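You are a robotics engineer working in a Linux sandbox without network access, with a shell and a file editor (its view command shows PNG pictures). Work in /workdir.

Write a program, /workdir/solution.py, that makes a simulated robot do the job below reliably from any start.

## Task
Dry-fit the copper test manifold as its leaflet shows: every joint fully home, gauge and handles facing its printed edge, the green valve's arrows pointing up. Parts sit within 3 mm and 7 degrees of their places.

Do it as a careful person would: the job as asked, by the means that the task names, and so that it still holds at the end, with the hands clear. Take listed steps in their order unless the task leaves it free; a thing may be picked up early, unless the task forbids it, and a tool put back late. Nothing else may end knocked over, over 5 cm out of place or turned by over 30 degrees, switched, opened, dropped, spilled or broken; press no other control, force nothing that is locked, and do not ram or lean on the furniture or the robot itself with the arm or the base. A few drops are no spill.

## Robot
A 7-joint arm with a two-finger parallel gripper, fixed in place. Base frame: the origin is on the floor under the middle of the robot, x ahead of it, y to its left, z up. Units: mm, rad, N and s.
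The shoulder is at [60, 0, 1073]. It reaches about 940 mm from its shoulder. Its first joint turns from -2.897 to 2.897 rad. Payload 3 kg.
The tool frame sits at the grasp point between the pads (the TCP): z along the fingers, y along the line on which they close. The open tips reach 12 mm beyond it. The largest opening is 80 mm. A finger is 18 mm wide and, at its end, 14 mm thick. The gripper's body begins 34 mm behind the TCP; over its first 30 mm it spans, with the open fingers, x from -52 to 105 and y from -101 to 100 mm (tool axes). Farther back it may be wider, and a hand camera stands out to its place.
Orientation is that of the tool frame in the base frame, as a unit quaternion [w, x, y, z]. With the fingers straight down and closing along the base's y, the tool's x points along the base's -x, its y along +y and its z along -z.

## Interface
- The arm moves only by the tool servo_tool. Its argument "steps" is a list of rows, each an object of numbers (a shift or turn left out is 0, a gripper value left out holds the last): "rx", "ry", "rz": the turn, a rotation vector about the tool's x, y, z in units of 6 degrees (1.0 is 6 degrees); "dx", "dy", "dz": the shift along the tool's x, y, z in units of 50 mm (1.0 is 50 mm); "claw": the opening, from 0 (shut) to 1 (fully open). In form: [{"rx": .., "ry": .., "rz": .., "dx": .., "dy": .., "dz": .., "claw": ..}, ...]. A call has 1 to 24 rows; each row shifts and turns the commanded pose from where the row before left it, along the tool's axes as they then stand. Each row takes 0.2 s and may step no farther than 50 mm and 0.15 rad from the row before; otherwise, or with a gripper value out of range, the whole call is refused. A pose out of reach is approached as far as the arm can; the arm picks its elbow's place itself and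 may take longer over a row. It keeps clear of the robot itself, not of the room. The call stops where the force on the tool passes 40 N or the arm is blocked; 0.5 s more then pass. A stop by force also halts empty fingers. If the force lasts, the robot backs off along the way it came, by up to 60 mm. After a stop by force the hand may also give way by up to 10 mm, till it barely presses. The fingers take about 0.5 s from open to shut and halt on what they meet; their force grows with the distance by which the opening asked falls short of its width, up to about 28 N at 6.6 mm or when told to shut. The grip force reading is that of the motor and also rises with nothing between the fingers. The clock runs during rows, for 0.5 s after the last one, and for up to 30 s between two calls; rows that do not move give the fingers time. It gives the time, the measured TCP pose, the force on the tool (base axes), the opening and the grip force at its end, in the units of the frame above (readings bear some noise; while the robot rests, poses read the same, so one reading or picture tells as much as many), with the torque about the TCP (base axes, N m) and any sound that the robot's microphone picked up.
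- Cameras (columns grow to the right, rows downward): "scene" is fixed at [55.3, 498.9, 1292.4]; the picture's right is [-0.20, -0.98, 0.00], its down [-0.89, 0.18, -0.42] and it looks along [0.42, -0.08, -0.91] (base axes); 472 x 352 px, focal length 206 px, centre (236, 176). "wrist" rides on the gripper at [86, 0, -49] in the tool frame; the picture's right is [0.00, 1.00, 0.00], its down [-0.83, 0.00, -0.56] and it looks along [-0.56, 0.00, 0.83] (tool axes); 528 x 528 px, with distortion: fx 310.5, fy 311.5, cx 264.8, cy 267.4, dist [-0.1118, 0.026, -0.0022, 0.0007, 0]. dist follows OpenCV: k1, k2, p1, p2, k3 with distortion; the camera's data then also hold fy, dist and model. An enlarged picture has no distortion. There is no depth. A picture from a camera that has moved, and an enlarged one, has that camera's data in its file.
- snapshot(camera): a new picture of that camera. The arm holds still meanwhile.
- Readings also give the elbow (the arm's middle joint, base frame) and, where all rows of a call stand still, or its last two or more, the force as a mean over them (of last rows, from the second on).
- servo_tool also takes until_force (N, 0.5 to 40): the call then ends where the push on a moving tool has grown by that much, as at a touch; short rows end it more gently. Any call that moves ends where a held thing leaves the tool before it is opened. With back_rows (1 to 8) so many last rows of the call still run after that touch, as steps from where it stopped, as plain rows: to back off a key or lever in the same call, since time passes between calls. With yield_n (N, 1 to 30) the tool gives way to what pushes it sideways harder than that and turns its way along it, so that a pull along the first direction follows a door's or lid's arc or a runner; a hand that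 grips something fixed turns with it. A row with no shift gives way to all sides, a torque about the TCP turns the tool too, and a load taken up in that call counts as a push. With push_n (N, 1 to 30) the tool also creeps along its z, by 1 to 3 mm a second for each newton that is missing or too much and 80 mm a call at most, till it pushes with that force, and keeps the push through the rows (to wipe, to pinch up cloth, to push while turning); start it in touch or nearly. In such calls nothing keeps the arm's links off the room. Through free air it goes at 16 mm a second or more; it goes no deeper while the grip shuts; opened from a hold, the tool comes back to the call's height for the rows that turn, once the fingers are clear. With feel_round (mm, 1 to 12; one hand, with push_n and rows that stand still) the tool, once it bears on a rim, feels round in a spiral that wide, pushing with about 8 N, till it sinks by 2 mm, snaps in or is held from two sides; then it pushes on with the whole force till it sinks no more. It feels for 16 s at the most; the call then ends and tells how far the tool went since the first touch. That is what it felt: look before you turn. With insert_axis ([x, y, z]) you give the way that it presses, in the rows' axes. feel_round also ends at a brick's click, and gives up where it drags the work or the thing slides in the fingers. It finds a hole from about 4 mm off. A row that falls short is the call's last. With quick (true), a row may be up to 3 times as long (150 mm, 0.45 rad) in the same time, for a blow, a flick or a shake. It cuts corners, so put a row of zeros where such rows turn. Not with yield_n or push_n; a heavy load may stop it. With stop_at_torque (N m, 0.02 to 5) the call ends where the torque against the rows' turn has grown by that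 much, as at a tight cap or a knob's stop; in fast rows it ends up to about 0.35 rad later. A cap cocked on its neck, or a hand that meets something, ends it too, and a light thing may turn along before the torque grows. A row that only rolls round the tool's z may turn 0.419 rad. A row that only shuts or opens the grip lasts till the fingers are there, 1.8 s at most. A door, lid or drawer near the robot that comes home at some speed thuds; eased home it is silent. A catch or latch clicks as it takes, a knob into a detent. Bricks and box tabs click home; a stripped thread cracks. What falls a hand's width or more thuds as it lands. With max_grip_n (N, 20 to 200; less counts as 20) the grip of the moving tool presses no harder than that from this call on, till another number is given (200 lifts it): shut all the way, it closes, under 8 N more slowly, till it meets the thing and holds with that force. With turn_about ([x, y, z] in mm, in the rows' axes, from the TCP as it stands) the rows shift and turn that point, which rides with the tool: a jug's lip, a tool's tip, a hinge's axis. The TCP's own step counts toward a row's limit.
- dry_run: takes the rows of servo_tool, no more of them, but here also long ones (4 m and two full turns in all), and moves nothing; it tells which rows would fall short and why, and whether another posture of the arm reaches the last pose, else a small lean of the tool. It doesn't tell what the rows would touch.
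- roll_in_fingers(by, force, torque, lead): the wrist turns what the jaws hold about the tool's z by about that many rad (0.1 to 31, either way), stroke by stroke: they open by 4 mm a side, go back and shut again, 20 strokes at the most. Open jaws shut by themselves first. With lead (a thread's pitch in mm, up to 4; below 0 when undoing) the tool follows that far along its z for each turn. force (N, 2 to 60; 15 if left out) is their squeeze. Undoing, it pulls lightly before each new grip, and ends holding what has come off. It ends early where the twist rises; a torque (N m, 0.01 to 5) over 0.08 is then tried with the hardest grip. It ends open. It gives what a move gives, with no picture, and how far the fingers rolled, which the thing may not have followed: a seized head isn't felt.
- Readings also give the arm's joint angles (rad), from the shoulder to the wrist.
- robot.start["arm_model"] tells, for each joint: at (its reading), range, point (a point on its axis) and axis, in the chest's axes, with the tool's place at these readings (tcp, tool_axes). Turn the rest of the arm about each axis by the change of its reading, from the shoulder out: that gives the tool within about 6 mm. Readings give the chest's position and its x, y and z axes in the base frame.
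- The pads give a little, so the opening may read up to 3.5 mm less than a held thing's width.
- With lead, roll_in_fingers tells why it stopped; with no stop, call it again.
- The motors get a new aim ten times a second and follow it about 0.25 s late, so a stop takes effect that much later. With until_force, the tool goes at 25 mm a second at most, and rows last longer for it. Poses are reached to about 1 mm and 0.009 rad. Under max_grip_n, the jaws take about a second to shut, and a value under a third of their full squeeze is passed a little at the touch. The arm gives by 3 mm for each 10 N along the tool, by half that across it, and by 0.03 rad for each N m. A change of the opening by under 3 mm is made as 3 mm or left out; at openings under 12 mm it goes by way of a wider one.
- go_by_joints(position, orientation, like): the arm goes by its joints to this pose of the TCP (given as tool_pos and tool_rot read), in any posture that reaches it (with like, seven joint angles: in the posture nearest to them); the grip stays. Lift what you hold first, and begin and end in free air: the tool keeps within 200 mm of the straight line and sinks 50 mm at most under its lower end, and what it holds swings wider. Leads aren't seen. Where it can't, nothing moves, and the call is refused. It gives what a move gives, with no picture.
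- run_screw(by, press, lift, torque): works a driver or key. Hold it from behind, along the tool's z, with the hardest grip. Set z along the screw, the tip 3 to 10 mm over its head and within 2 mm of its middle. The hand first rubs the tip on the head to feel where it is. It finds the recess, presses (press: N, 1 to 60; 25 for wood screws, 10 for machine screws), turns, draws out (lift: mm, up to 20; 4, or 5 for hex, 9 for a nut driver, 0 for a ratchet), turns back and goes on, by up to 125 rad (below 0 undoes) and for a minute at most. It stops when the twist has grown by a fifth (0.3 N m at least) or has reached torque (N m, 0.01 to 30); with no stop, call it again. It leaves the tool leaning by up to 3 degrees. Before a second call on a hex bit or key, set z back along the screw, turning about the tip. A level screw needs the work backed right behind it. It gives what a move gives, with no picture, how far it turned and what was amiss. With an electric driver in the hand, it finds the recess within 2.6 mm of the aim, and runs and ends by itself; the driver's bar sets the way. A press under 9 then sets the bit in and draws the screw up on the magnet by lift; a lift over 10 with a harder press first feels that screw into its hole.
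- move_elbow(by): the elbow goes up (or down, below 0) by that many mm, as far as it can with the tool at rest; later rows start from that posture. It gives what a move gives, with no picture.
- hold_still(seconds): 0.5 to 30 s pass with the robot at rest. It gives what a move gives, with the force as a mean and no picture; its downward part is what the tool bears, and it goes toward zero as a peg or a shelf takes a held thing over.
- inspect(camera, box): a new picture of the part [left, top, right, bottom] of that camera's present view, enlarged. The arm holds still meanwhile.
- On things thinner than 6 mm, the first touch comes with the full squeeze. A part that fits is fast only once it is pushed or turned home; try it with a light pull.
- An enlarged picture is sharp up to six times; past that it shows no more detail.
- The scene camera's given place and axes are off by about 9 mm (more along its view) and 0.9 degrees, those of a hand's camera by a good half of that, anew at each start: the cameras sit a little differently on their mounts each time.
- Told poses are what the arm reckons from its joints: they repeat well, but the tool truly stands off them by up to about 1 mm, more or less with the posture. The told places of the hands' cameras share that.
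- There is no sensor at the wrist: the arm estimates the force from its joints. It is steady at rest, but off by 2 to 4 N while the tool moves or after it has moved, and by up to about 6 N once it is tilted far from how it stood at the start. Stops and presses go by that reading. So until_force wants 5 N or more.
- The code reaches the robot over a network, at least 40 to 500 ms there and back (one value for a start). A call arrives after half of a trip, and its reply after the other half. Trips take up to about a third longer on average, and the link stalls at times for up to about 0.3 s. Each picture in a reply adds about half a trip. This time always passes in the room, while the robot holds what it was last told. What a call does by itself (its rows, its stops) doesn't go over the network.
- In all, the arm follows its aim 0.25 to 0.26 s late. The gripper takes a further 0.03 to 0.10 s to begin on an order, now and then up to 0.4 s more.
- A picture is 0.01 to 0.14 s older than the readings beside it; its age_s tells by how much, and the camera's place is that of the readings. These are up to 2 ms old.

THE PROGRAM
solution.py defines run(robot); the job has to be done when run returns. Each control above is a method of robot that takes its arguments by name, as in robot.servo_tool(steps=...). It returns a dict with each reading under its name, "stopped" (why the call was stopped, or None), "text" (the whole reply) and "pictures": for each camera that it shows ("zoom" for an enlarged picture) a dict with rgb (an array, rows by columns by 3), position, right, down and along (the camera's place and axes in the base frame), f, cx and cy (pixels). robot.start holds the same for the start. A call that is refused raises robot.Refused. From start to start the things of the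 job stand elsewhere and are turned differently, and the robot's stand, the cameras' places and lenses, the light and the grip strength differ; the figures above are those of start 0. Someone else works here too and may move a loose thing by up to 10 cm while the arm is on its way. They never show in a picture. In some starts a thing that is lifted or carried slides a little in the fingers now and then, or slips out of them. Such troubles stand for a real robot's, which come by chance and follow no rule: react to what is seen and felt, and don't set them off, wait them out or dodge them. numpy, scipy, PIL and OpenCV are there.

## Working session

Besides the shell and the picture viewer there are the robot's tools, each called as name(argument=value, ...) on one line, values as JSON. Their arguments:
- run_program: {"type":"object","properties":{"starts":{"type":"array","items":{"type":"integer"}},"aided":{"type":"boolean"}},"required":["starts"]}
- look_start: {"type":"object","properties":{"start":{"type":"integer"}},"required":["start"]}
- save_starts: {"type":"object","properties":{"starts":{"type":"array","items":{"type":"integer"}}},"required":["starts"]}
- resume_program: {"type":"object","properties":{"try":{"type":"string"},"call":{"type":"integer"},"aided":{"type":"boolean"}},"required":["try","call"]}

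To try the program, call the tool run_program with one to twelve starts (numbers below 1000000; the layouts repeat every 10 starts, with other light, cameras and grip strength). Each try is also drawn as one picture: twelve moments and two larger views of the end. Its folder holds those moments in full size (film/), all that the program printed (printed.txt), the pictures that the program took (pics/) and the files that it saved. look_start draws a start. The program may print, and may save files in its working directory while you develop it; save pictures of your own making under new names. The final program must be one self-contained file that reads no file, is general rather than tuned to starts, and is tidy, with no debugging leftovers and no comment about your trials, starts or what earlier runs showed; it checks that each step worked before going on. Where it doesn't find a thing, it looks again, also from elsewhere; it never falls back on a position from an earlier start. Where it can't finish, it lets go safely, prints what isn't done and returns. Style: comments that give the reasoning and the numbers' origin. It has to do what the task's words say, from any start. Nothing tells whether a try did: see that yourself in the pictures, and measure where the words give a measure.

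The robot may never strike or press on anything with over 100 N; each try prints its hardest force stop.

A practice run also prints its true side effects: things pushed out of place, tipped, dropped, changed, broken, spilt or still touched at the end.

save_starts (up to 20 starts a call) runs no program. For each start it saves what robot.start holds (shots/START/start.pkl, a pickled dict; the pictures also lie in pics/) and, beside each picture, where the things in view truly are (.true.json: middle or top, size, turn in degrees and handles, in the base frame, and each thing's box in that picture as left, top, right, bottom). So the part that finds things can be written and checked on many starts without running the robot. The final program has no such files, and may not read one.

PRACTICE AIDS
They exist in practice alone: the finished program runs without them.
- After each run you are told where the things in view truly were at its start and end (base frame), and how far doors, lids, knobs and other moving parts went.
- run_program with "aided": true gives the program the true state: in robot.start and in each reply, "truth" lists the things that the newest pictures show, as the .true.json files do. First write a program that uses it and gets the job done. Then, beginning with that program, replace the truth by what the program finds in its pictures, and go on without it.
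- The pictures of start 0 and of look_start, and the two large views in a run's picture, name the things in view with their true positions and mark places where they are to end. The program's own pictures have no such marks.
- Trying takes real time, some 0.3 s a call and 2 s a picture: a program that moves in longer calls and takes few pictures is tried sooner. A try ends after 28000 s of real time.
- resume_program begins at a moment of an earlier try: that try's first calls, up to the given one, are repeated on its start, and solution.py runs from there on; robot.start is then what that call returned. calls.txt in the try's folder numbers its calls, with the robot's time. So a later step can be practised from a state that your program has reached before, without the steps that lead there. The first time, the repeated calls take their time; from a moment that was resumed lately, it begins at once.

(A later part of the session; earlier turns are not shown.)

```bash
cd /workdir; cat src/a_geom.py src/b_models.py
```

```text
from functools import lru_cache
from itertools import count

import cv2
import numpy as np
from scipy import ndimage
from scipy.spatial.transform import Rotation

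# ----------------------------------------------------------------------------- geometry
# A pose is a 4 x 4 matrix; lengths are in mm and angles in rad.

X, Y, Z = np.eye(3)
CUBE = np.array([[x, y, z] for x in (-1, 1) for y in (-1, 1) for z in (-1, 1)], float)


def unit(v):
    v = np.asarray(v, float)
    return v / np.maximum(np.linalg.norm(v, axis=-1, keepdims=True), 1e-12)


def rot(vector):
    return Rotation.from_rotvec(np.array(vector, float)).as_matrix()


def rotvec(R):
    return Rotation.from_matrix(R).as_rotvec()


def pose(R=np.eye(3), p=(0, 0, 0)):
    R, p = np.asarray(R, float), np.asarray(p, float)
    T = np.zeros(np.broadcast_shapes(R.shape[:-2], p.shape[:-1]) + (4, 4))
    T[..., :3, :3], T[..., :3, 3], T[..., 3, 3] = R, p, 1
    return T


def inverse(T):
    Rt = np.swapaxes(T[..., :3, :3], -1, -2)
    return pose(Rt, -(Rt @ T[..., :3, 3:])[..., 0])


def apply(T, points):
    return np.asarray(points, float) @ np.swapaxes(T[..., :3, :3], -1, -2) + (
        T[:3, 3] if T.ndim == 2 else T[..., None, :3, 3])


def shifted(T, by):
    return pose(T[..., :3, :3], T[..., :3, 3] + by)


def frame_along(axis):
    """Some rotation whose z is the given axis."""
    z = unit(axis)
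    x = unit(np.cross(Y if abs(z[1]) < 0.9 else X, z))
    return np.column_stack([x, np.cross(z, x), z])


def angle_between(a, b):
    return np.arccos(np.clip(np.sum(unit(a) * unit(b), -1), -1, 1))


def wrap(angle):
    return (angle + np.pi) % (2 * np.pi) - np.pi


def heading(v):
    return np.arctan2(v[1], v[0])


class Cone:
    """A cone or cylinder from a to b. `rims` lists the circles (0 at a, 1 at b; radius) that
    show as edges; `sides` is False where the true outline is not round (a hexagon, say); `bore`
    is the radius of a hole along it."""

    def __init__(self, a, b, ra, rb, colour, rims=None, sides=True, bore=-np.inf):
        a, b = np.array(a, float), np.array(b, float)
        self.frame, self.length = pose(frame_along(b - a), a), np.linalg.norm(b - a)
        self.ra, self.rb, self.bore, self.colour, self.sides = ra, rb, bore, colour, sides
        self.rims = [(0, ra), (1, rb)] if rims is None else rims
        self.into = inverse(self.frame)
        self.corners = apply(self.frame, CUBE * [max(ra, rb), max(ra, rb), self.length / 2] + Z * self.length / 2)

    def distance(self, points):
        q = apply(self.into, points)
        z, off = q[..., 2], np.hypot(q[..., 0], q[..., 1])
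        radius = self.ra + (self.rb - self.ra) * np.clip(z / self.length, 0, 1)
        u, v = np.maximum(off - radius, self.bore - off), np.abs(z - self.length / 2) - self.length / 2
        return np.hypot(np.maximum(u, 0), np.maximum(v, 0)) + np.minimum(np.maximum(u, v), 0)

    def entry(self, eye, rays):
        """The least t at which eye + t * ray is inside; infinite where the ray misses."""
        o, d = apply(self.into, eye), rays @ self.frame[:3, :3]
        k = (self.rb - self.ra) / self.length
        r, dz = self.ra + k * o[2], np.where(np.abs(d[:, 2]) < 1e-9, 1e-9, d[:, 2])
        a = d[:, 0] ** 2 + d[:, 1] ** 2 - (k * dz) ** 2
        a = np.where(np.abs(a) < 1e-9, 1e-9, a)
        b = o[0] * d[:, 0] + o[1] * d[:, 1] - r * k * dz
        square = b * b - a * (o[0] ** 2 + o[1] ** 2 - r * r)
        root = np.sqrt(np.maximum(square, 0))
        t0, t1 = (-b - root) / a, (-b + root) / a
        # A ray steeper than the cone's side stays inside it toward the wide end.
        near = np.where((a < 0) & (k * dz < 0), -np.inf, t0)
        far = np.where((a < 0) & (k * dz > 0), np.inf, t1)
        s0, s1 = -o[2] / dz, (self.length - o[2]) / dz
        near, far = np.maximum(near, np.minimum(s0, s1)), np.minimum(far, np.maximum(s0, s1))
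        return np.where((square > 0) & (near < far) & (near > 0), near, np.inf)

    def edges(self, eye, pitch):
        """Points on the rims and on the outline as seen from the eye, with their tangents."""
        points, tangents = [np.zeros((0, 3))], [np.zeros((0, 3))]
        for end, r in self.rims:
            t = np.linspace(0, 2 * np.pi, max(8, int(2 * np.pi * r / pitch)), endpoint=False)
            points.append(np.column_stack([r * np.cos(t), r * np.sin(t), 0 * t + end * self.length]))
            tangents.append(np.column_stack([-np.sin(t), np.cos(t), 0 * t]))
        o, k = apply(self.into, eye), (self.rb - self.ra) / self.length
        cosine = (self.ra + k * o[2]) / max(np.hypot(o[0], o[1]), 1e-6)
        if self.sides and abs(cosine) < 0.98:
            n = max(1, int(self.length / pitch))
            z = (np.arange(n) + 0.5) / n * self.length
            for t in heading(o) + np.array([1, -1]) * np.arccos(cosine):
                out = np.array([np.cos(t), np.sin(t), 0])
                points.append(np.outer(self.ra + k * z, out) + np.outer(z, Z))
                tangents.append(np.tile(unit(k * out + Z), (n, 1)))
        return apply(self.frame, np.vstack(points)), np.vstack(tangents) @ self.frame[:3, :3].T

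    def surface(self, pitch):
        rings = [(self.ra + (self.rb - self.ra) * s, s * self.length)
                 for s in np.linspace(0, 1, int(np.ceil(self.length / pitch)) + 1)]
        rings += [(r, z) for top, z in ((self.ra, 0), (self.rb, self.length))
                  for r in np.arange(top - pitch, 0, -pitch)]
        points = []
        for r, z in rings:
            t = np.linspace(0, 2 * np.pi, int(np.ceil(2 * np.pi * r / pitch)), endpoint=False)
            points.append(np.column_stack([r * np.cos(t), r * np.sin(t), 0 * t + z]))
        return apply(self.frame, np.vstack(points))


class Box:
    """A box between two corners, given in `frame`."""

    def __init__(self, low, high, colour, frame=np.eye(4), sides=True):
        low, high = np.array(low, float), np.array(high, float)
        self.frame = frame @ pose(p=(low + high) / 2)
        self.half, self.colour, self.sides = np.abs(high - low) / 2, colour, sides
        self.into, self.corners = inverse(self.frame), apply(self.frame, CUBE * self.half)

    def distance(self, points):
        q = np.abs(apply(self.into, points)) - self.half
        return np.linalg.norm(np.maximum(q, 0), axis=-1) + np.minimum(q.max(-1), 0)

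    def entry(self, eye, rays):
        o, d = apply(self.into, eye), rays @ self.frame[:3, :3]
        d = np.where(np.abs(d) < 1e-9, 1e-9, d)
        a, b = (-self.half - o) / d, (self.half - o) / d
        near, far = np.minimum(a, b).max(1), np.maximum(a, b).min(1)
        return np.where((near < far) & (near > 0), near, np.inf)

    def edges(self, eye, pitch):
        points, tangents = [np.zeros((0, 3))], [np.zeros((0, 3))]
        for i in range(3 if self.sides else 0):
            n = max(1, int(2 * self.half[i] / pitch))
            for u, v in ((1, 1), (1, -1), (-1, 1), (-1, -1)):
                line = np.tile(np.roll([0., u, v], i), (n, 1))
                line[:, i] = (2 * np.arange(n) + 1) / n - 1
                points.append(line * self.half)
                tangents.append(np.tile(np.eye(3)[i], (n, 1)))
        return apply(self.frame, np.vstack(points)), np.vstack(tangents) @ self.frame[:3, :3].T

    def surface(self, pitch):
        axes = [np.linspace(-h, h, int(np.ceil(2 * h / pitch)) + 1) for h in self.half]
        grid = np.stack(np.meshgrid(*axes), -1).reshape(-1, 3)
        return apply(self.frame, grid[(np.abs(grid) > self.half - 1e-6).any(1)])


class Shape:
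    """A rigid union of cones and boxes."""

    def __init__(self, solids):
        self.solids, self.skins, self.grid = solids, {}, None
        corners = np.vstack([s.corners for s in solids])
        self.centre, self.half = (corners.max(0) + corners.min(0)) / 2, (corners.max(0) - corners.min(0)) / 2
        self.reach = np.linalg.norm(corners - self.centre, axis=1).max()

    def distance(self, points):
        return np.min([s.distance(points) for s in self.solids], axis=0)

    def gap(self, xyz, apron=20, pitch=2):
        """The distance again, but quick for many points, given as three rows: within the apron
        it's read from a grid, and farther off it's taken to the bounding box."""
        xyz = xyz - np.float32(self.centre[:, None])
        gap = (np.abs(xyz) - np.float32(self.half[:, None])).max(0)
        near = np.flatnonzero(gap < apron)
        if len(self.solids) == 1:
            gap[near] = self.distance(xyz[:, near].T + self.centre)
        elif len(near):
            corner = self.half + apron
            if self.grid is None:
                nodes = np.moveaxis(np.indices((2 * corner / pitch).astype(int) + 2), 0, -1)
                self.grid = np.array([self.distance(self.centre - corner + pitch * layer) for layer in nodes])
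            gap[near] = ndimage.map_coordinates(self.grid, (xyz[:, near] + corner[:, None]) / pitch, order=1)
        return gap

    def entries(self, eye, rays):
        return np.array([s.entry(eye, rays) for s in self.solids])

    def hides(self, eye, points, slack=0.6):
        """Which points lie more than the slack behind the surface, seen from the eye."""
        rays = points - eye
        length = np.linalg.norm(rays, axis=1)
        hidden = np.zeros(len(points), bool)
        near = np.linalg.norm(np.cross(rays, self.centre - eye), axis=1) < self.reach * length
        if near.any():
            hidden[near] = (1 - self.entries(eye, rays[near]).min(0)) * length[near] > slack
        return hidden

    def edges(self, eye, pitch):
        """The edge points that the shape itself doesn't hide, with their tangents."""
        found = [s.edges(eye, pitch) for s in self.solids]
        points, tangents = (np.vstack(column) for column in zip(*found))
        # A ray along an outline only grazes its own cone, so it's aimed a hair to each side.
        aside = 0.05 * unit(np.cross(points - eye, tangents))
        seen = ~(self.hides(eye, points + aside) & self.hides(eye, points - aside))
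        return points[seen], tangents[seen]

    def skin(self, pitch):
        """Points on the outer surface, about a pitch apart."""
        if pitch not in self.skins:
            points = np.vstack([s.surface(pitch) for s in self.solids])
            self.skins[pitch] = points[self.distance(points) > -0.3]
        return self.skins[pitch]


def spread_out(points, n):
    """So many of the points, each as far as can be from those before it."""
    far, chosen = np.linalg.norm(points - points.mean(0), axis=1), []
    for _ in range(n):
        chosen.append(points[far.argmax()])
        away = np.linalg.norm(points - chosen[-1], axis=1)
        far = away if len(chosen) == 1 else np.minimum(far, away)
    return np.array(chosen)


# ----------------------------------------------------------------------------- models
# Sizes were measured on the things themselves, in pictures rectified to a millimetre grid.
# A part's frame has its origin at the foot of its axis, z up as it is fitted, and its handle
# or face toward -y.

GREY, COPPER, BRASS, BLUE, RED, GREEN, BLACK, WOOD, TAN, PAPER, ANY = range(11)
JOINT = 18.0        # how deep every pipe goes into its socket


def round_z(z0, z1, r, colour, x=0.0, y=0.0, r1=None, **more):
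    return Cone((x, y, z0), (x, y, z1), r, r if r1 is None else r1, colour, **more)


def round_y(y0, y1, r, colour, z, **more):
    return Cone((0, y0, z), (0, y1, z), r, r, colour, **more)


def socket(mouth, floor, colour, r=10.5, x=0.0):
    """A socket shows two circles at its mouth, the outside and the 16 mm bore."""
    return round_z(mouth, floor, r, colour, x, rims=[(0, r), (0, 8.1)], bore=8.1)


NUT = dict(rims=[], sides=False)    # a hexagon's outline depends on how it's turned


class Site:
    """A stretch of a part, from a to b, that the pads can close on, `width` apart: along `across`,
    or from any side if that is None. `cost` ranks it against the part's other sites."""

    def __init__(self, a, b, width, cost=0.0, across=None):
        self.a, self.b = (Z * end if np.isscalar(end) else np.array(end, float) for end in (a, b))
        self.width, self.cost, self.across = width, cost, across


class Kind:
    """One kind of thing. `mark` is the colour to seek it by; `spins` says that a turn about its
    axis makes no difference; `twin` is the half turn after which it looks and works the same."""

    def __init__(self, name, solids, mark, sites=(), spins=False, twin=None, slouch=0.0):
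        self.name, self.shape, self.mark, self.sites, self.spins = name, Shape(solids), mark, sites, spins
        self.height = self.shape.skin(3)[:, 2].max()
        self.same = [np.eye(4)] + ([] if twin is None else [self.flip(twin)])
        self.standing = rot(X * slouch)     # how it stands on a flat top
        self.probes = spread_out(self.shape.skin(5), 48)    # they stand in for it in quick checks

    def flip(self, axis):
        middle = Z * self.height / 2
        return pose(rot(np.pi * axis), middle - rot(np.pi * axis) @ middle)


class Thing:
    """A thing of some kind at a pose in the base frame; `merit` (0 to 1) is how well it matched
    the pictures in which it was found."""

    def __init__(self, kind, where, merit=1.0):
        self.kind, self.pose, self.merit = kind, where, merit

    @property
    def centre(self):
        return apply(self.pose, self.kind.shape.centre)

    def skin(self, pitch):
        return apply(self.pose, self.kind.shape.skin(pitch))

    def distance(self, points):
        return gap(np.asarray(points), [self], np.inf)


def gap(points, things, within=20):
    """How far each point is from the nearest of these things; it's right up to `within`, at least."""
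    xyz = np.ascontiguousarray(points.reshape(-1, 3).T, np.float32)
    least, low, high = np.full(xyz.shape[1], np.inf, np.float32), xyz.min(1), xyz.max(1)
    for thing in things:
        if np.linalg.norm(np.clip(thing.centre, low, high) - thing.centre) < thing.kind.shape.reach + within:
            into = np.float32(inverse(thing.pose))
            np.minimum(least, thing.kind.shape.gap(into[:3, :3] @ xyz + into[:3, 3:]), out=least)
    return least.reshape(points.shape[:-1])


def end_to_end(length):
    """The last resort for a part that lies tight along something."""
    return Site((-7, 0, length / 2), (7, 0, length / 2), length, 2.5, across=Z)


def riser(name, length):
    tube = round_z(0, length, 7.95, COPPER, rims=[(0, 7.95), (1, 7.95), (0, 7.0), (1, 7.0)])
    sites = [Site(max(length - 45, length / 2 - 10), length, 16)]
    sites += [Site(length / 2 - 15, length - 30, 16, 0.3)] if length > 100 else []
    sites += [end_to_end(length)] if length < 70 else []
    return Kind(name, [tube], COPPER, sites, spins=True, twin=Y)


def arch(degrees):
    """A point on the middle line of the return bend."""
    return np.array([37.5 * np.cos(np.radians(degrees)), 0, 20.5 + 37.5 * np.sin(np.radians(degrees))])


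def bend_solids():
    spine = [arch(degrees) for degrees in range(0, 181, 18)]
    tube = [Cone(a - 0.1 * (b - a), b + 0.1 * (b - a), 8, 8, COPPER, rims=[])
            for a, b in zip(spine, spine[1:])]
    return tube + [socket(0, 19, COPPER, 10, x) for x in (-37.5, 37.5)]


def wheel_solids():
    turn = np.arange(7) * np.pi / 3
    corners = np.column_stack([20 * np.cos(turn), 0 * turn - 53.5, 28 + 20 * np.sin(turn)])
    rim = [Cone(a - 0.1 * (b - a), b + 0.1 * (b - a), 4.8, 4.8, RED, rims=[])
           for a, b in zip(corners, corners[1:])]
    return rim + [socket(0, 20, BRASS), socket(56, 36, BRASS), round_z(20, 36, 13, BRASS, **NUT),
                  round_y(0, -19, 14, BRASS, 28, rims=[]), round_y(-19, -24, 12.5, BRASS, 28, **NUT),
                  round_y(-24, -40, 9.5, BRASS, 28, **NUT), round_y(-40, -49, 3.5, BRASS, 28, **NUT),
                  round_y(-49, -58, 16, ANY, 28, **NUT)]


SHORT, MEDIUM, LONG = riser('short riser', 50), riser('medium riser', 75), riser('long riser', 147)
COCK = Kind('ball cock', [
    socket(0, 18, GREY), socket(60, 42, GREY), round_z(18, 42, 14, GREY),
    round_y(-13, -24, 6, GREY, 30, rims=[]), Box((-5, -32, 9), (5, -24, 51), BLUE)], BLUE,
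    [Site(42, 60, 21, 0.2), Site(18, 42, 28), Site((0, -9, 18), (0, -9, 42), 46, 0.6, across=Y), end_to_end(60)],
    twin=Y)
WHEEL = Kind('wheel valve', wheel_solids(), RED,
             [Site(42, 56, 21), Site((0, -3, 28), (0, -19, 28), 28, 0.4), end_to_end(56)], twin=Y, slouch=0.055)
CHECK = Kind('check valve', [
    socket(0, 18, BRASS), socket(58, 40, BRASS), round_z(18, 20.5, 13, BRASS, rims=[(0, 13)]),
    round_z(20.5, 37.5, 13, GREEN), round_z(37.5, 40, 13, BRASS, rims=[(1, 13)])], GREEN,
    [Site(40, 58, 21, 0.2), Site(0, 18, 21, 0.2), Site(18, 40, 26), end_to_end(58)], spins=True)
TAIL = Kind('hose tail', [
    round_z(0, 21, 7.9, BRASS, rims=[(0, 7.9)]), round_z(21, 31, 10.8, BRASS, **NUT),
    round_z(31, 50, 5.4, BRASS, rims=[(1, 4.7), (1, 3.0)])], BRASS,
    [Site(21, 31, 22), Site(31, 50, 11, 0.5), Site(0, 21, 16, 0.8), end_to_end(50)], spins=True)
SILENCER = Kind('silencer', [
    socket(0, 18, BRASS), round_z(18, 25, 11.8, BRASS, **NUT),
    round_z(25, 50.5, 10.3, TAN, r1=6.3, rims=[(1, 5.8)])], BRASS,
    [Site(18, 25, 24), Site(0, 18, 21, 0.8), end_to_end(51)], spins=True)
GAUGE = Kind('gauge', [
    socket(0, 18, BRASS), round_z(18, 25, 11.8, BRASS, **NUT), round_z(25, 31, 7, BRASS, **NUT),
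    round_y(-9, 10.8, 25, BLACK, 55), round_y(-11, -9, 24.5, GREY, 55, rims=[(0, 23)], sides=False)], BLACK,
    [Site(48, 72, 22, across=Y), Site((0, -10, 55), (0, 10, 55), 50, 0.4), Site(0, 18, 21, 1.0)])
BEND = Kind('return bend', bend_solids(), COPPER,
            [Site(arch(t - 12), arch(t + 12), 16.5, cost) for t, cost in ((90, 0), (50, 0.8), (15, 1.0))]
            + [Site((37.5, 0, 0), (37.5, 0, 19), 20, 1.0)], twin=Z)

# The manifold's frame lies on the bench under the middle socket: x runs from the capped end,
# and the printed edge is at -y.
SOCKETS = (-150.0, -75.0, 0.0, 75.0, 150.0)
MANIFOLD = Kind('manifold', [
    Box((-199.9, -44.8, -0.5), (199.9, 44.8, 17.8), GREY),
    Cone((-185, 0, 31), (0, 0, 31), 8.3, 8.3, COPPER, rims=[]),
    Cone((75, 0, 31), (150, 0, 31), 8.3, 8.3, COPPER, rims=[]),
    Cone((-202, 0, 31), (-184, 0, 31), 10, 10, BRASS, **NUT)]
    + [socket(59.6, 28, COPPER, 10, x) for x in SOCKETS]
    + [Cone((x - 18.5, 0, 31), (x + 18.5, 0, 31), 9.8, 9.8, COPPER, rims=[]) for x in SOCKETS[:2]]
    + [Box((x - 7, -y, 18), (x + 7, y, z), ANY, sides=False)
       for x in (-112.5, -37.5, 112.5) for y, z in ((10, 42), (27, 24))]
    + [round_z(18, 21.5, 4.3, ANY, x, y, rims=[(0.3, 4.3)], sides=False)
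       for x in (-188, 188) for y in (-33, 33)], COPPER)


def pegs(*places):
    return [round_z(18, 34, 7, TAN, x, y, rims=[(1, 7)]) for x, y in places]


PIPE_BOARD = Kind('pipe board', [Box((-82.5, -125, 0), (82.5, 125, 18), WOOD)] + pegs((-37.5, -90), (37.5, -90))
                  + [round_z(18, 33.5, 12, BLACK, x, y, rims=[(1, 12)], bore=8.5)
                     for x in (-55, 0, 55) for y in (-25, 35, 95)], WOOD)
FITTINGS_BOARD = Kind('fittings board', [Box((-85, -135, 0), (85, 135, 18), WOOD)] + pegs(
    (-39.5, 99), (45, 100), (-44, 30.5), (41, 35), (-45, -84), (40, -94.5)), WOOD)
# An A3 sheet that leans back by 30 degrees.
LEAFLET = Kind('leaflet', [Box((-210, 0, 5), (210, 3, 303), PAPER, pose(rot(-X * np.pi / 6)))], PAPER)
PARTS = (SHORT, MEDIUM, LONG, COCK, WHEEL, CHECK, TAIL, SILENCER, GAUGE, BEND)


class Slot:
    """A place in the assembly. It stands on other slots, or on a socket given by its number."""

    def __init__(self, kind, *on):
        self.kind, self.below = kind, [slot for slot in on if isinstance(slot, Slot)]
        self.columns = [slot.columns[0] for slot in self.below] or list(on)
        # The sockets' mouths are 60 mm above the bench.
        self.foot = max([slot.foot + slot.kind.height for slot in self.below], default=60) - JOINT
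        self.pose = pose(p=(np.mean([SOCKETS[column - 1] for column in self.columns]), 0, self.foot))
        self.name = f"the {kind.name} over socket {' and '.join(map(str, self.columns))}"


def leaflet_steps():
    """The slots in the leaflet's order. Within a step the low parts come first, so that the hand
    doesn't have to work beside a tall one."""
    r1, r5, r2, r3, r4 = Slot(SHORT, 1), Slot(SHORT, 5), Slot(MEDIUM, 2), Slot(MEDIUM, 3), Slot(LONG, 4)
    v1, v5, v2, v3 = Slot(COCK, r1), Slot(COCK, r5), Slot(WHEEL, r2), Slot(CHECK, r3)
    s1, s5, tail, s3 = Slot(SHORT, v1), Slot(SHORT, v5), Slot(TAIL, v2), Slot(SHORT, v3)
    return [r1, r5, r2, r3, r4, v1, v5, v2, v3, s1, s5, tail, s3,
            Slot(SILENCER, s5), Slot(GAUGE, s1), Slot(BEND, s3, r4)]


SLOTS = leaflet_steps()


def fingers(opening, pad=0.0):
    """The two fingers in the tool's frame, in slices, since they spread toward the palm."""
    return [Box((-x - pad, side * (opening / 2 - pad), z0 - pad), (x + pad, side * (opening / 2 + y + pad), z1 + pad), ANY)
            for side in (1, -1)
            for x, y, z0, z1 in ((9, 14.5, -10, 12), (10.5, 20, -20, -10), (10.5, 26.5, -36, -20))]


# The rest of the hand in the tool's frame: palm, motor box, camera, its bracket, wrist flange.
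PALM = [Box((-22, -103, -55), (22, 110, -34), ANY), Box((-32, -103, -105), (32, 110, -55), ANY),
        Box((-52, -26, -100), (-30, 26, -42), ANY), Box((68, -19, -76), (106, 19, -34), ANY),
        Box((20, -9, -105), (80, 9, -55), ANY), round_z(-210, -105, 46, ANY),
        Box((-30, -90, -170), (30, 0, -105), ANY)]
```

```bash
cd /workdir; cat src/c_view.py src/d_arm.py
```

```text
# ----------------------------------------------------------------------------- pictures

def told_pose(picture):
    axes = np.column_stack([picture[k] for k in ('right', 'down', 'along')])
    return pose(Rotation.from_matrix(axes).as_matrix(), picture['position'])


def ramp(value, zero, one):
    return np.clip((value - zero) / (one - zero), 0, 1)


class Camera:
    """What all pictures of the hand camera share."""

    def __init__(self, in_tool):
        self.in_tool = in_tool      # its told pose in the tool's frame
        self.error = np.eye(4)      # its true pose, seen from the told one
        self.cast = np.zeros(2)     # the tint that it gives the grey bench

    def take(self, picture, opening):
        """The picture as a View, with the lens's distortion taken out and the fingers masked."""
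        rgb, usable = picture['rgb'], np.ones(picture['rgb'].shape[:2], np.uint8)
        K = np.array([[picture['f'], 0, picture['cx'] - 0.5],
                      [0, picture.get('fy', picture['f']), picture['cy'] - 0.5], [0, 0, 1]])
        if picture.get('dist') is not None:
            border = len(rgb) // 20     # room for the edges, which barrel distortion drew in
            lens, K = K, K + [[0, 0, border], [0, 0, border], [0, 0, 0]]
            size = tuple(int(n) + 2 * border for n in rgb.shape[1::-1])
            maps = cv2.initUndistortRectifyMap(lens, np.array(picture['dist'], float), None, K, size, cv2.CV_32FC1)
            rgb = cv2.remap(rgb, *maps, cv2.INTER_CUBIC, borderMode=cv2.BORDER_REPLICATE)
            usable = cv2.remap(usable, *maps, cv2.INTER_NEAREST)
        return View(self, rgb, K, told_pose(picture), usable, opening)


class View:
    """A pinhole picture with the pose and opening of the gripper that took it."""

    def __init__(self, camera, rgb, K, told, usable, opening):
        self.camera, self.rgb, self.K, self.told = camera, rgb, K, told
        self.usable, self.opening = usable, opening
        self.tool = told @ inverse(camera.in_tool)
        self.size = np.array(rgb.shape[1::-1])

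    @property
    def pose(self):
        return self.told @ self.camera.error

    @property
    def eye(self):
        return self.pose[:3, 3]

    @property
    def matrix(self):
        return self.K @ inverse(self.pose)[:3]

    def pixels(self, points):
        """Pixels of points in the camera's frame; far outside for those behind the lens."""
        uvw = points @ self.K.T
        return np.where(uvw[..., 2:] < 20, -1e4, uvw[..., :2] / np.maximum(uvw[..., 2:], 20))

    def project(self, points):
        return self.pixels(apply(inverse(self.pose), points))

    def rays(self, uv):
        """Directions in the base frame through these pixels, each one unit deep."""
        return np.column_stack([uv, np.ones(len(uv))]) @ (self.pose[:3, :3] @ np.linalg.inv(self.K)).T

    def inside(self, uv, margin=1):
        return ((uv >= margin) & (uv <= self.size - 1 - margin)).all(-1)

    def scale(self, point):
        """Pixels per mm at a point."""
        return self.K[0, 0] / max(apply(inverse(self.pose), point)[2], 20)

    def clear(self, pad=1.5):
        """Where the picture shows the room: inside the lens's field and beside the fingers."""
        mask, into = self.usable.copy(), inverse(self.camera.in_tool @ self.camera.error)
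        for box in fingers(self.opening, pad):
            uv = self.pixels(apply(into, box.corners))
            cv2.fillConvexPoly(mask, cv2.convexHull(np.clip(uv, -9e3, 9e3).astype(np.int32)), 0)
        return mask

    def sees(self, points):
        return sample(self.clear(), self.project(points)) > 0

    def resized(self, gain, low=0, high=None):
        """The picture, or its part between two corners, enlarged by the gain."""
        low, high = low + np.zeros(2, int), self.size if high is None else high
        size = np.maximum(np.round((high - low) * gain), 8).astype(int)
        window = np.s_[low[1]:high[1], low[0]:high[0]]
        rgb = cv2.resize(self.rgb[window], tuple(size), interpolation=cv2.INTER_AREA if gain < 1 else cv2.INTER_CUBIC)
        usable = cv2.resize(self.usable[window], tuple(size), interpolation=cv2.INTER_NEAREST)
        gain, move = size / (high - low), np.eye(3)
        move[:2] = np.column_stack([np.diag(gain), (0.5 - low) * gain - 0.5])
        return View(self.camera, rgb, move @ self.K, self.told, usable, self.opening)

    def around(self, point, radius, scale):
        """The part of the picture within the radius of a point, at so many pixels per mm."""
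        own, middle = self.scale(point), self.project(point)
        low = np.clip(middle - 1.2 * radius * own, 0, self.size - 8).astype(int)
        return self.resized(scale / own, low, np.clip(middle + 1.2 * radius * own, low + 8, self.size).astype(int))

    def tint(self):
        """Red and blue against green, as logarithms: these don't change with light or shadow.
        The offset keeps the noise of dark pixels small."""
        level = np.log(self.rgb + np.float32(8))
        return level[..., [0, 2]] - level[..., 1:2] - np.float32(self.camera.cast)

    def colours(self):
        """How well each pixel fits each colour, from 0 to 1. Hue tells the materials apart; blur
        against the bench only lowers the strength, so that may be low unless wood is close."""
        tint = self.tint()
        strength, hue = cv2.cartToPolar(*cv2.split(tint), angleInDegrees=True)
        light = self.rgb.max(2).astype(np.float32)

        def band(low, high, soft):
            return ramp(np.abs((hue - (low + high) / 2 + 180) % 360 - 180), (high - low) / 2 + soft, (high - low) / 2)

        fits = np.ones((ANY + 1,) + light.shape, np.float32)
        fits[COPPER] = band(-44, -20, 7) * ramp(strength, 0.15, 0.3)
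        fits[BRASS] = np.maximum(band(-90, -58, 6) * ramp(strength, 0.55, 0.7),
                                 band(-90, -69, 5) * ramp(strength, 0.2, 0.35))
        fits[BLUE] = band(110, 150, 15) * ramp(strength, 0.15, 0.35)
        fits[RED] = band(-8, 20, 8) * ramp(strength, 0.3, 0.6)
        fits[GREEN] = band(-190, -125, 15) * ramp(strength, 0.5, 0.75)
        fits[BLACK] = ramp(light, 75, 50) * ramp(strength, 0.45, 0.3)
        fits[WOOD] = band(-63, -52, 6) * ramp(strength, 0.2, 0.3) * ramp(strength, 0.7, 0.55)
        fits[TAN] = band(-80, -54, 6) * ramp(strength, 0.2, 0.35)
        fits[PAPER] = band(-100, -55, 15) * ramp(strength, 0.02, 0.04) * ramp(strength, 0.14, 0.1)
        fits[GREY] = ramp(strength, 0.22, 0.12) * ramp(light, 40, 70) * (1 - 0.65 * fits[PAPER])
        return fits

    def tones(self):
        """Brightness and two colour differences. Colour counts more, since glints on the metal
        make strong edges of brightness where the shape has none."""
        mix = np.array([[0.2, 0.2, 0.2], [1, -1, 0], [0, 1, -1]], np.float32)
        return cv2.GaussianBlur(self.rgb.astype(np.float32) @ mix.T, (0, 0), 0.7)

    def grain(self):
        """Direction of the edges as (cos, sin) of twice the normal's angle; its length tends to
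        1 at any edge well above the noise, so that faint and strong edges count alike."""
        tones = self.tones()
        gx, gy = (cv2.Sobel(tones, cv2.CV_32F, *d, scale=0.125) for d in ((1, 0), (0, 1)))
        xx, xy, yy = (gx * gx).sum(2), (gx * gy).sum(2), (gy * gy).sum(2)
        return np.stack([xx - yy, 2 * xy]) / (xx + yy + 3 + 4 * np.median(xx + yy))

    def render(self, things):
        """The depth and colour of the nearest of these things at each pixel."""
        step = 1 if self.size.max() < 250 else 2
        depth = np.full(-(-self.size[::-1] // step), np.inf, np.float32)
        colour = np.full(depth.shape, -1, np.int8)
        for thing in things:
            T = inverse(thing.pose)
            eye, camera = apply(T, self.eye), inverse(T @ self.pose)
            for solid in thing.kind.shape.solids:
                uv = self.pixels(apply(camera, solid.corners)) / step
                if (uv[:, 0] < -4e3).all():
                    continue
                low, high = np.maximum(uv.min(0), 0).astype(int), np.minimum(uv.max(0) + 2, depth.shape[::-1]).astype(int)
                if (uv[:, 0] < -4e3).any():
                    low, high = (0, 0), depth.shape[::-1]
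                if high[0] > low[0] and high[1] > low[1]:
                    window = np.s_[low[1]:high[1], low[0]:high[0]]
                    v, u = np.mgrid[window]
                    rays = self.rays(np.column_stack([u.ravel(), v.ravel()]) * step + (step - 1) / 2)
                    t = solid.entry(eye, rays @ T[:3, :3].T).reshape(u.shape)
                    colour[window][t < depth[window]] = solid.colour
                    depth[window] = np.minimum(depth[window], t)
        return [m.repeat(step, 0).repeat(step, 1)[:self.size[1], :self.size[0]] for m in (depth, colour)]


def sample(image, uv):
    """Bilinear values at any array of pixels; zero outside the picture."""
    flat = np.asarray(uv, np.float32).reshape(-1, 2)
    rows = max(1, -(-len(flat) // 1024))
    grid = np.resize(flat, (rows, 1024, 2)) if len(flat) else np.zeros((1, 1, 2), np.float32)
    out = cv2.remap(image, grid, None, cv2.INTER_LINEAR)
    return out.reshape((-1,) + image.shape[2:])[:len(flat)].reshape(uv.shape[:-1] + image.shape[2:])


class Sight:
    """Model edges to be laid on one view's edges: place(x) takes the model to the camera's
    frame, and outline(x) gives its visible edge points and their tangents."""

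    def __init__(self, view, outline, place):
        self.view, self.outline, self.place, self.tones = view, outline, place, view.tones()

    def nearest_edges(self, uv, normal, spread):
        """For each point, the offset along its normal (pixels) to the likeliest edge, and a weight."""
        steps = np.arange(-int(2.5 * spread) - 3, int(2.5 * spread) + 4)
        line = uv[:, None] + steps[:, None] * normal[:, None]
        aside = np.stack([normal[:, 1], -normal[:, 0]], -1)[:, None]
        profile = sum(sample(self.tones, line + k * aside) for k in (-1.5, 0, 1.5)) / 3
        slope = np.linalg.norm(profile[:, 2:] - profile[:, :-2], axis=2) / 2
        left, mid, right = slope[:, :-2], slope[:, 1:-1], slope[:, 2:]
        strength = mid ** 2 / (mid ** 2 + 2.5 ** 2)
        merit = ((mid >= left) & (mid > right)) * strength * mid ** 0.3
        merit = merit * np.exp(-0.5 * (steps[2:-2] / spread) ** 2) * self.view.inside(line[:, 2:-2], 3)
        i, best = np.arange(len(uv)), merit.argmax(1)
        bend = np.minimum(left[i, best] - 2 * mid[i, best] + right[i, best], -1e-6)
        offset = steps[2:-2][best] + np.clip(0.5 * (left[i, best] - right[i, best]) / bend, -1, 1)
        return offset, strength[i, best] * (merit[i, best] > 0)


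def align(sights, start, prior, spreads):
    """Moves the numbers `start` till model edges lie on the pictures' edges. `prior` is how far
    each number may be off, and `spreads` the distances (mm) within which edges are sought, from
    wide to narrow. Gives the numbers and the share of edges that is met."""
    x, prior = np.array(start, float), np.array(prior, float)
    for spread in spreads:
        outlines = [sight.outline(x) for sight in sights]
        for _ in range(3):
            weights, push = np.diag(1 / prior ** 2), (start - x) / prior ** 2
            met = total = 0
            for sight, (points, tangents) in zip(sights, outlines):
                if len(points) < 5:
                    continue
                view, T = sight.view, sight.place(x)
                uv = view.pixels(apply(T, points))
                along = unit(view.pixels(apply(T, points + 0.2 * tangents)) - uv)
                normal = np.column_stack([-along[:, 1], along[:, 0]])
                scale = view.K[0, 0] / max(apply(T, points)[:, 2].mean(), 20)
                width = max(spread * scale, 0.8)
                offset, weight = sight.nearest_edges(uv, normal, width)
                met += np.sum(weight * (np.abs(offset) < max(0.5 * scale, 1.0)))
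                total += len(points)
                # Neighbouring points err together, so each counts as good to 0.6 mm only.
                weight = weight / (1 + (offset / (0.7 * width)) ** 2) ** 2 / max(0.6 * scale, 1.5) ** 2
                J = np.column_stack([
                    np.sum((view.pixels(apply(sight.place(x + step), points)) - uv) * normal, 1) / step.sum()
                    for step in np.diag(prior * 1e-3)])
                J[np.abs(J).max(1) > 1e4] = 0
                weights += J.T @ (J * weight[:, None])
                push += J.T @ (weight * offset)
            x += np.linalg.solve(weights, push)
    return x, met / max(total, 1)


def nudge(x):
    """Six numbers as a small motion: a shift and a turn."""
    return pose(rot(x[3:6]), x[:3])


# ----------------------------------------------------------------------------- arm

def downward(look, lean=0.0):
    """Fingers down with the camera looking toward the heading `look`; `lean` swings the
    fingertips that way."""
    return rot(Z * look) @ rot(-Y * lean) @ np.diag([-1.0, 1.0, -1.0])


class Chain:
    """The arm's kinematics from the model that the robot reports, for many postures at once."""

    def __init__(self, start):
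        model = start['arm_model']
        chest = pose(np.array(start['chest axes']).T, start['chest position'])
        self.at = np.array(model['at'])
        self.low, self.high = np.array(model['range']).T
        self.points = apply(chest, model['point'])
        self.axes = unit(np.array(model['axis']) @ chest[:3, :3].T)
        self.tool = chest @ pose(Rotation.from_matrix(np.array(model['tool_axes']).T).as_matrix(),
                                 model['tcp'])
        self.shoulder = self.points[0]

    def forward(self, q):
        """The tool's pose, and a point on each joint's axis with that axis."""
        T, points, axes = np.tile(np.eye(4), (len(q), 1, 1)), [], []
        for point, axis, turn in zip(self.points, self.axes, (q - self.at).T):
            points.append(T[:, :3, :3] @ point + T[:, :3, 3])
            axes.append(T[:, :3, :3] @ axis)
            R = rot(np.outer(turn, axis))
            T = T @ pose(R, point - R @ point)
        return T @ self.tool, np.stack(points, 1), np.stack(axes, 1)

    def room(self, q):
        """How far the nearest joint is from its end."""
        return np.minimum(q - self.low, self.high - q).min(-1)

    def solve(self, q, goals, rounds, tidy=0.0):
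        """Damped least squares from q toward the goals. With `tidy` the spare freedom keeps the
        elbow up and the joints off their ends. Gives the postures and what is left over (mm,
        a turn counting as its arc at 300 mm)."""
        for i in range(rounds + 1):
            T, points, axes = self.forward(q)
            miss = np.hstack([goals[:, :3, 3] - T[:, :3, 3],
                              300 * rotvec(goals[:, :3, :3] @ np.swapaxes(T[:, :3, :3], 1, 2))])
            left = np.linalg.norm(miss, axis=1)
            if i == rounds:
                return q, left
            Jt = np.concatenate([np.cross(axes, T[:, None, :3, 3] - points), 300 * axes], 2)
            J = np.swapaxes(Jt, 1, 2)
            undo = Jt @ np.linalg.inv(J @ Jt + np.eye(6) * (25 + 0.02 * left[:, None, None] ** 2))
            wish = np.maximum(self.low + 0.6 - q, 0) - np.maximum(q - self.high + 0.6, 0)
            wish[:, 2] -= 0.4 * q[:, 2]
            wish *= tidy * (i < rounds - 3)
            step = wish + (undo @ (miss[..., None] - J @ wish[..., None]))[..., 0]
            q = np.clip(q + step / np.maximum(np.abs(step).max(1, keepdims=True) / 0.5, 1), self.low, self.high)

    def postures(self, goals):
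        """An elbow-up posture for each tool pose and its room; no room where it's out of reach."""
        azimuth = heading((goals[:, :3, 3] - 200 * goals[:, :3, 2] - self.shoulder).T)
        roll = self.roll(goals)
        best, merit = np.zeros((len(goals), 7)), np.full(len(goals), -1.0)
        for wrist in (0.0, 1.2, -1.2):
            q = np.tile([0, 0.3, 0, 2.0, wrist, 0.8, 0], (len(goals), 1))
            q[:, 0], q[:, 6] = azimuth, np.clip(-roll - wrist * 0.7, self.low[6], self.high[6])
            q, left = self.solve(q, goals, 22, tidy=0.6)
            worth = np.where(left < 1, np.minimum(self.room(q), 0.5) - 0.05 * np.abs(q[:, 2]), -1)
            best[worth > merit], merit = q[worth > merit], np.maximum(merit, worth)
        return best, np.where(merit > -1, self.room(best), 0)

    def polar(self, T):
        """A tool pose as azimuth, radius and height about the shoulder, its lean (two numbers,
        along and across the radius) and its roll. The roll is wrapped opposite the middle of the
        last joint's range, so that going straight between such numbers never winds the wrist up."""
        offset = T[..., :3, 3] - self.shoulder
        azimuth = np.arctan2(offset[..., 1], offset[..., 0])
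        R = rot(-azimuth[..., None] * Z) @ T[..., :3, :3]
        lean = unit(np.cross(-Z, R[..., 2])) * angle_between(-Z, R[..., 2])[..., None]
        upright = rot(-lean) @ R
        middle = -(self.low[6] + self.high[6]) / 2
        roll = middle + wrap(np.arctan2(-upright[..., 1, 0], -upright[..., 0, 0]) - middle)
        return np.stack([azimuth, np.hypot(offset[..., 0], offset[..., 1]), T[..., 2, 3],
                         lean[..., 0], lean[..., 1], roll], -1)

    def roll(self, T):
        return self.polar(T)[..., 5]

    def cartesian(self, numbers):
        azimuth, radius, height, u, v, roll = numbers.T
        R = (rot(np.outer(azimuth, Z)) @ rot(np.column_stack([u, v, 0 * u])) @ rot(np.outer(roll, Z))
             @ downward(0))
        return pose(R, np.column_stack([self.shoulder[0] + radius * np.cos(azimuth),
                                        self.shoulder[1] + radius * np.sin(azimuth), height]))

    def arc(self, a, b, pitch=25.0):
        """Poses from a to b, going round the robot rather than past it."""
        a, b = self.polar(a), self.polar(b)
        span = np.abs(b - a) * [max(a[1], b[1]), 1, 1, 200, 200, 200]
        n = int(np.ceil(max(np.linalg.norm(span[:3]), np.linalg.norm(span[3:]), 1) / pitch))
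        return self.cartesian(a + np.outer(np.linspace(0, 1, n + 1), b - a))

    def follow(self, q, path):
        """The postures along a path if the joints move as little as they can; None if it fails."""
        postures, q = [], np.array([q], float)
        for goal in path:
            q, left = self.solve(q, goal[None], 3)
            if left[0] > 3:
                return None
            postures.append(q[0])
        return np.array(postures)


def line(a, b, pitch=25.0):
    """Poses along the straight way from a to b, a turn counting as its arc at 200 mm."""
    turn, shift = rotvec(b[:3, :3] @ a[:3, :3].T), b[:3, 3] - a[:3, 3]
    n = int(np.ceil(max(np.linalg.norm(shift), 200 * np.linalg.norm(turn), 1e-3) / pitch))
    s = np.linspace(0, 1, n + 1)
    return pose(rot(np.outer(s, turn)) @ a[:3, :3], a[:3, 3] + np.outer(s, shift))


def rows_along(path):
    """servo_tool's rows from pose to pose: shifts in units of 50 mm, turns in units of 6 degrees."""
    steps = inverse(path[:-1]) @ path[1:]
    values = np.hstack([steps[:, :3, 3] / 50, rotvec(steps[:, :3, :3]) / np.radians(6)])
    return [dict(zip(('dx', 'dy', 'dz', 'rx', 'ry', 'rz'), map(float, row))) for row in values]
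```

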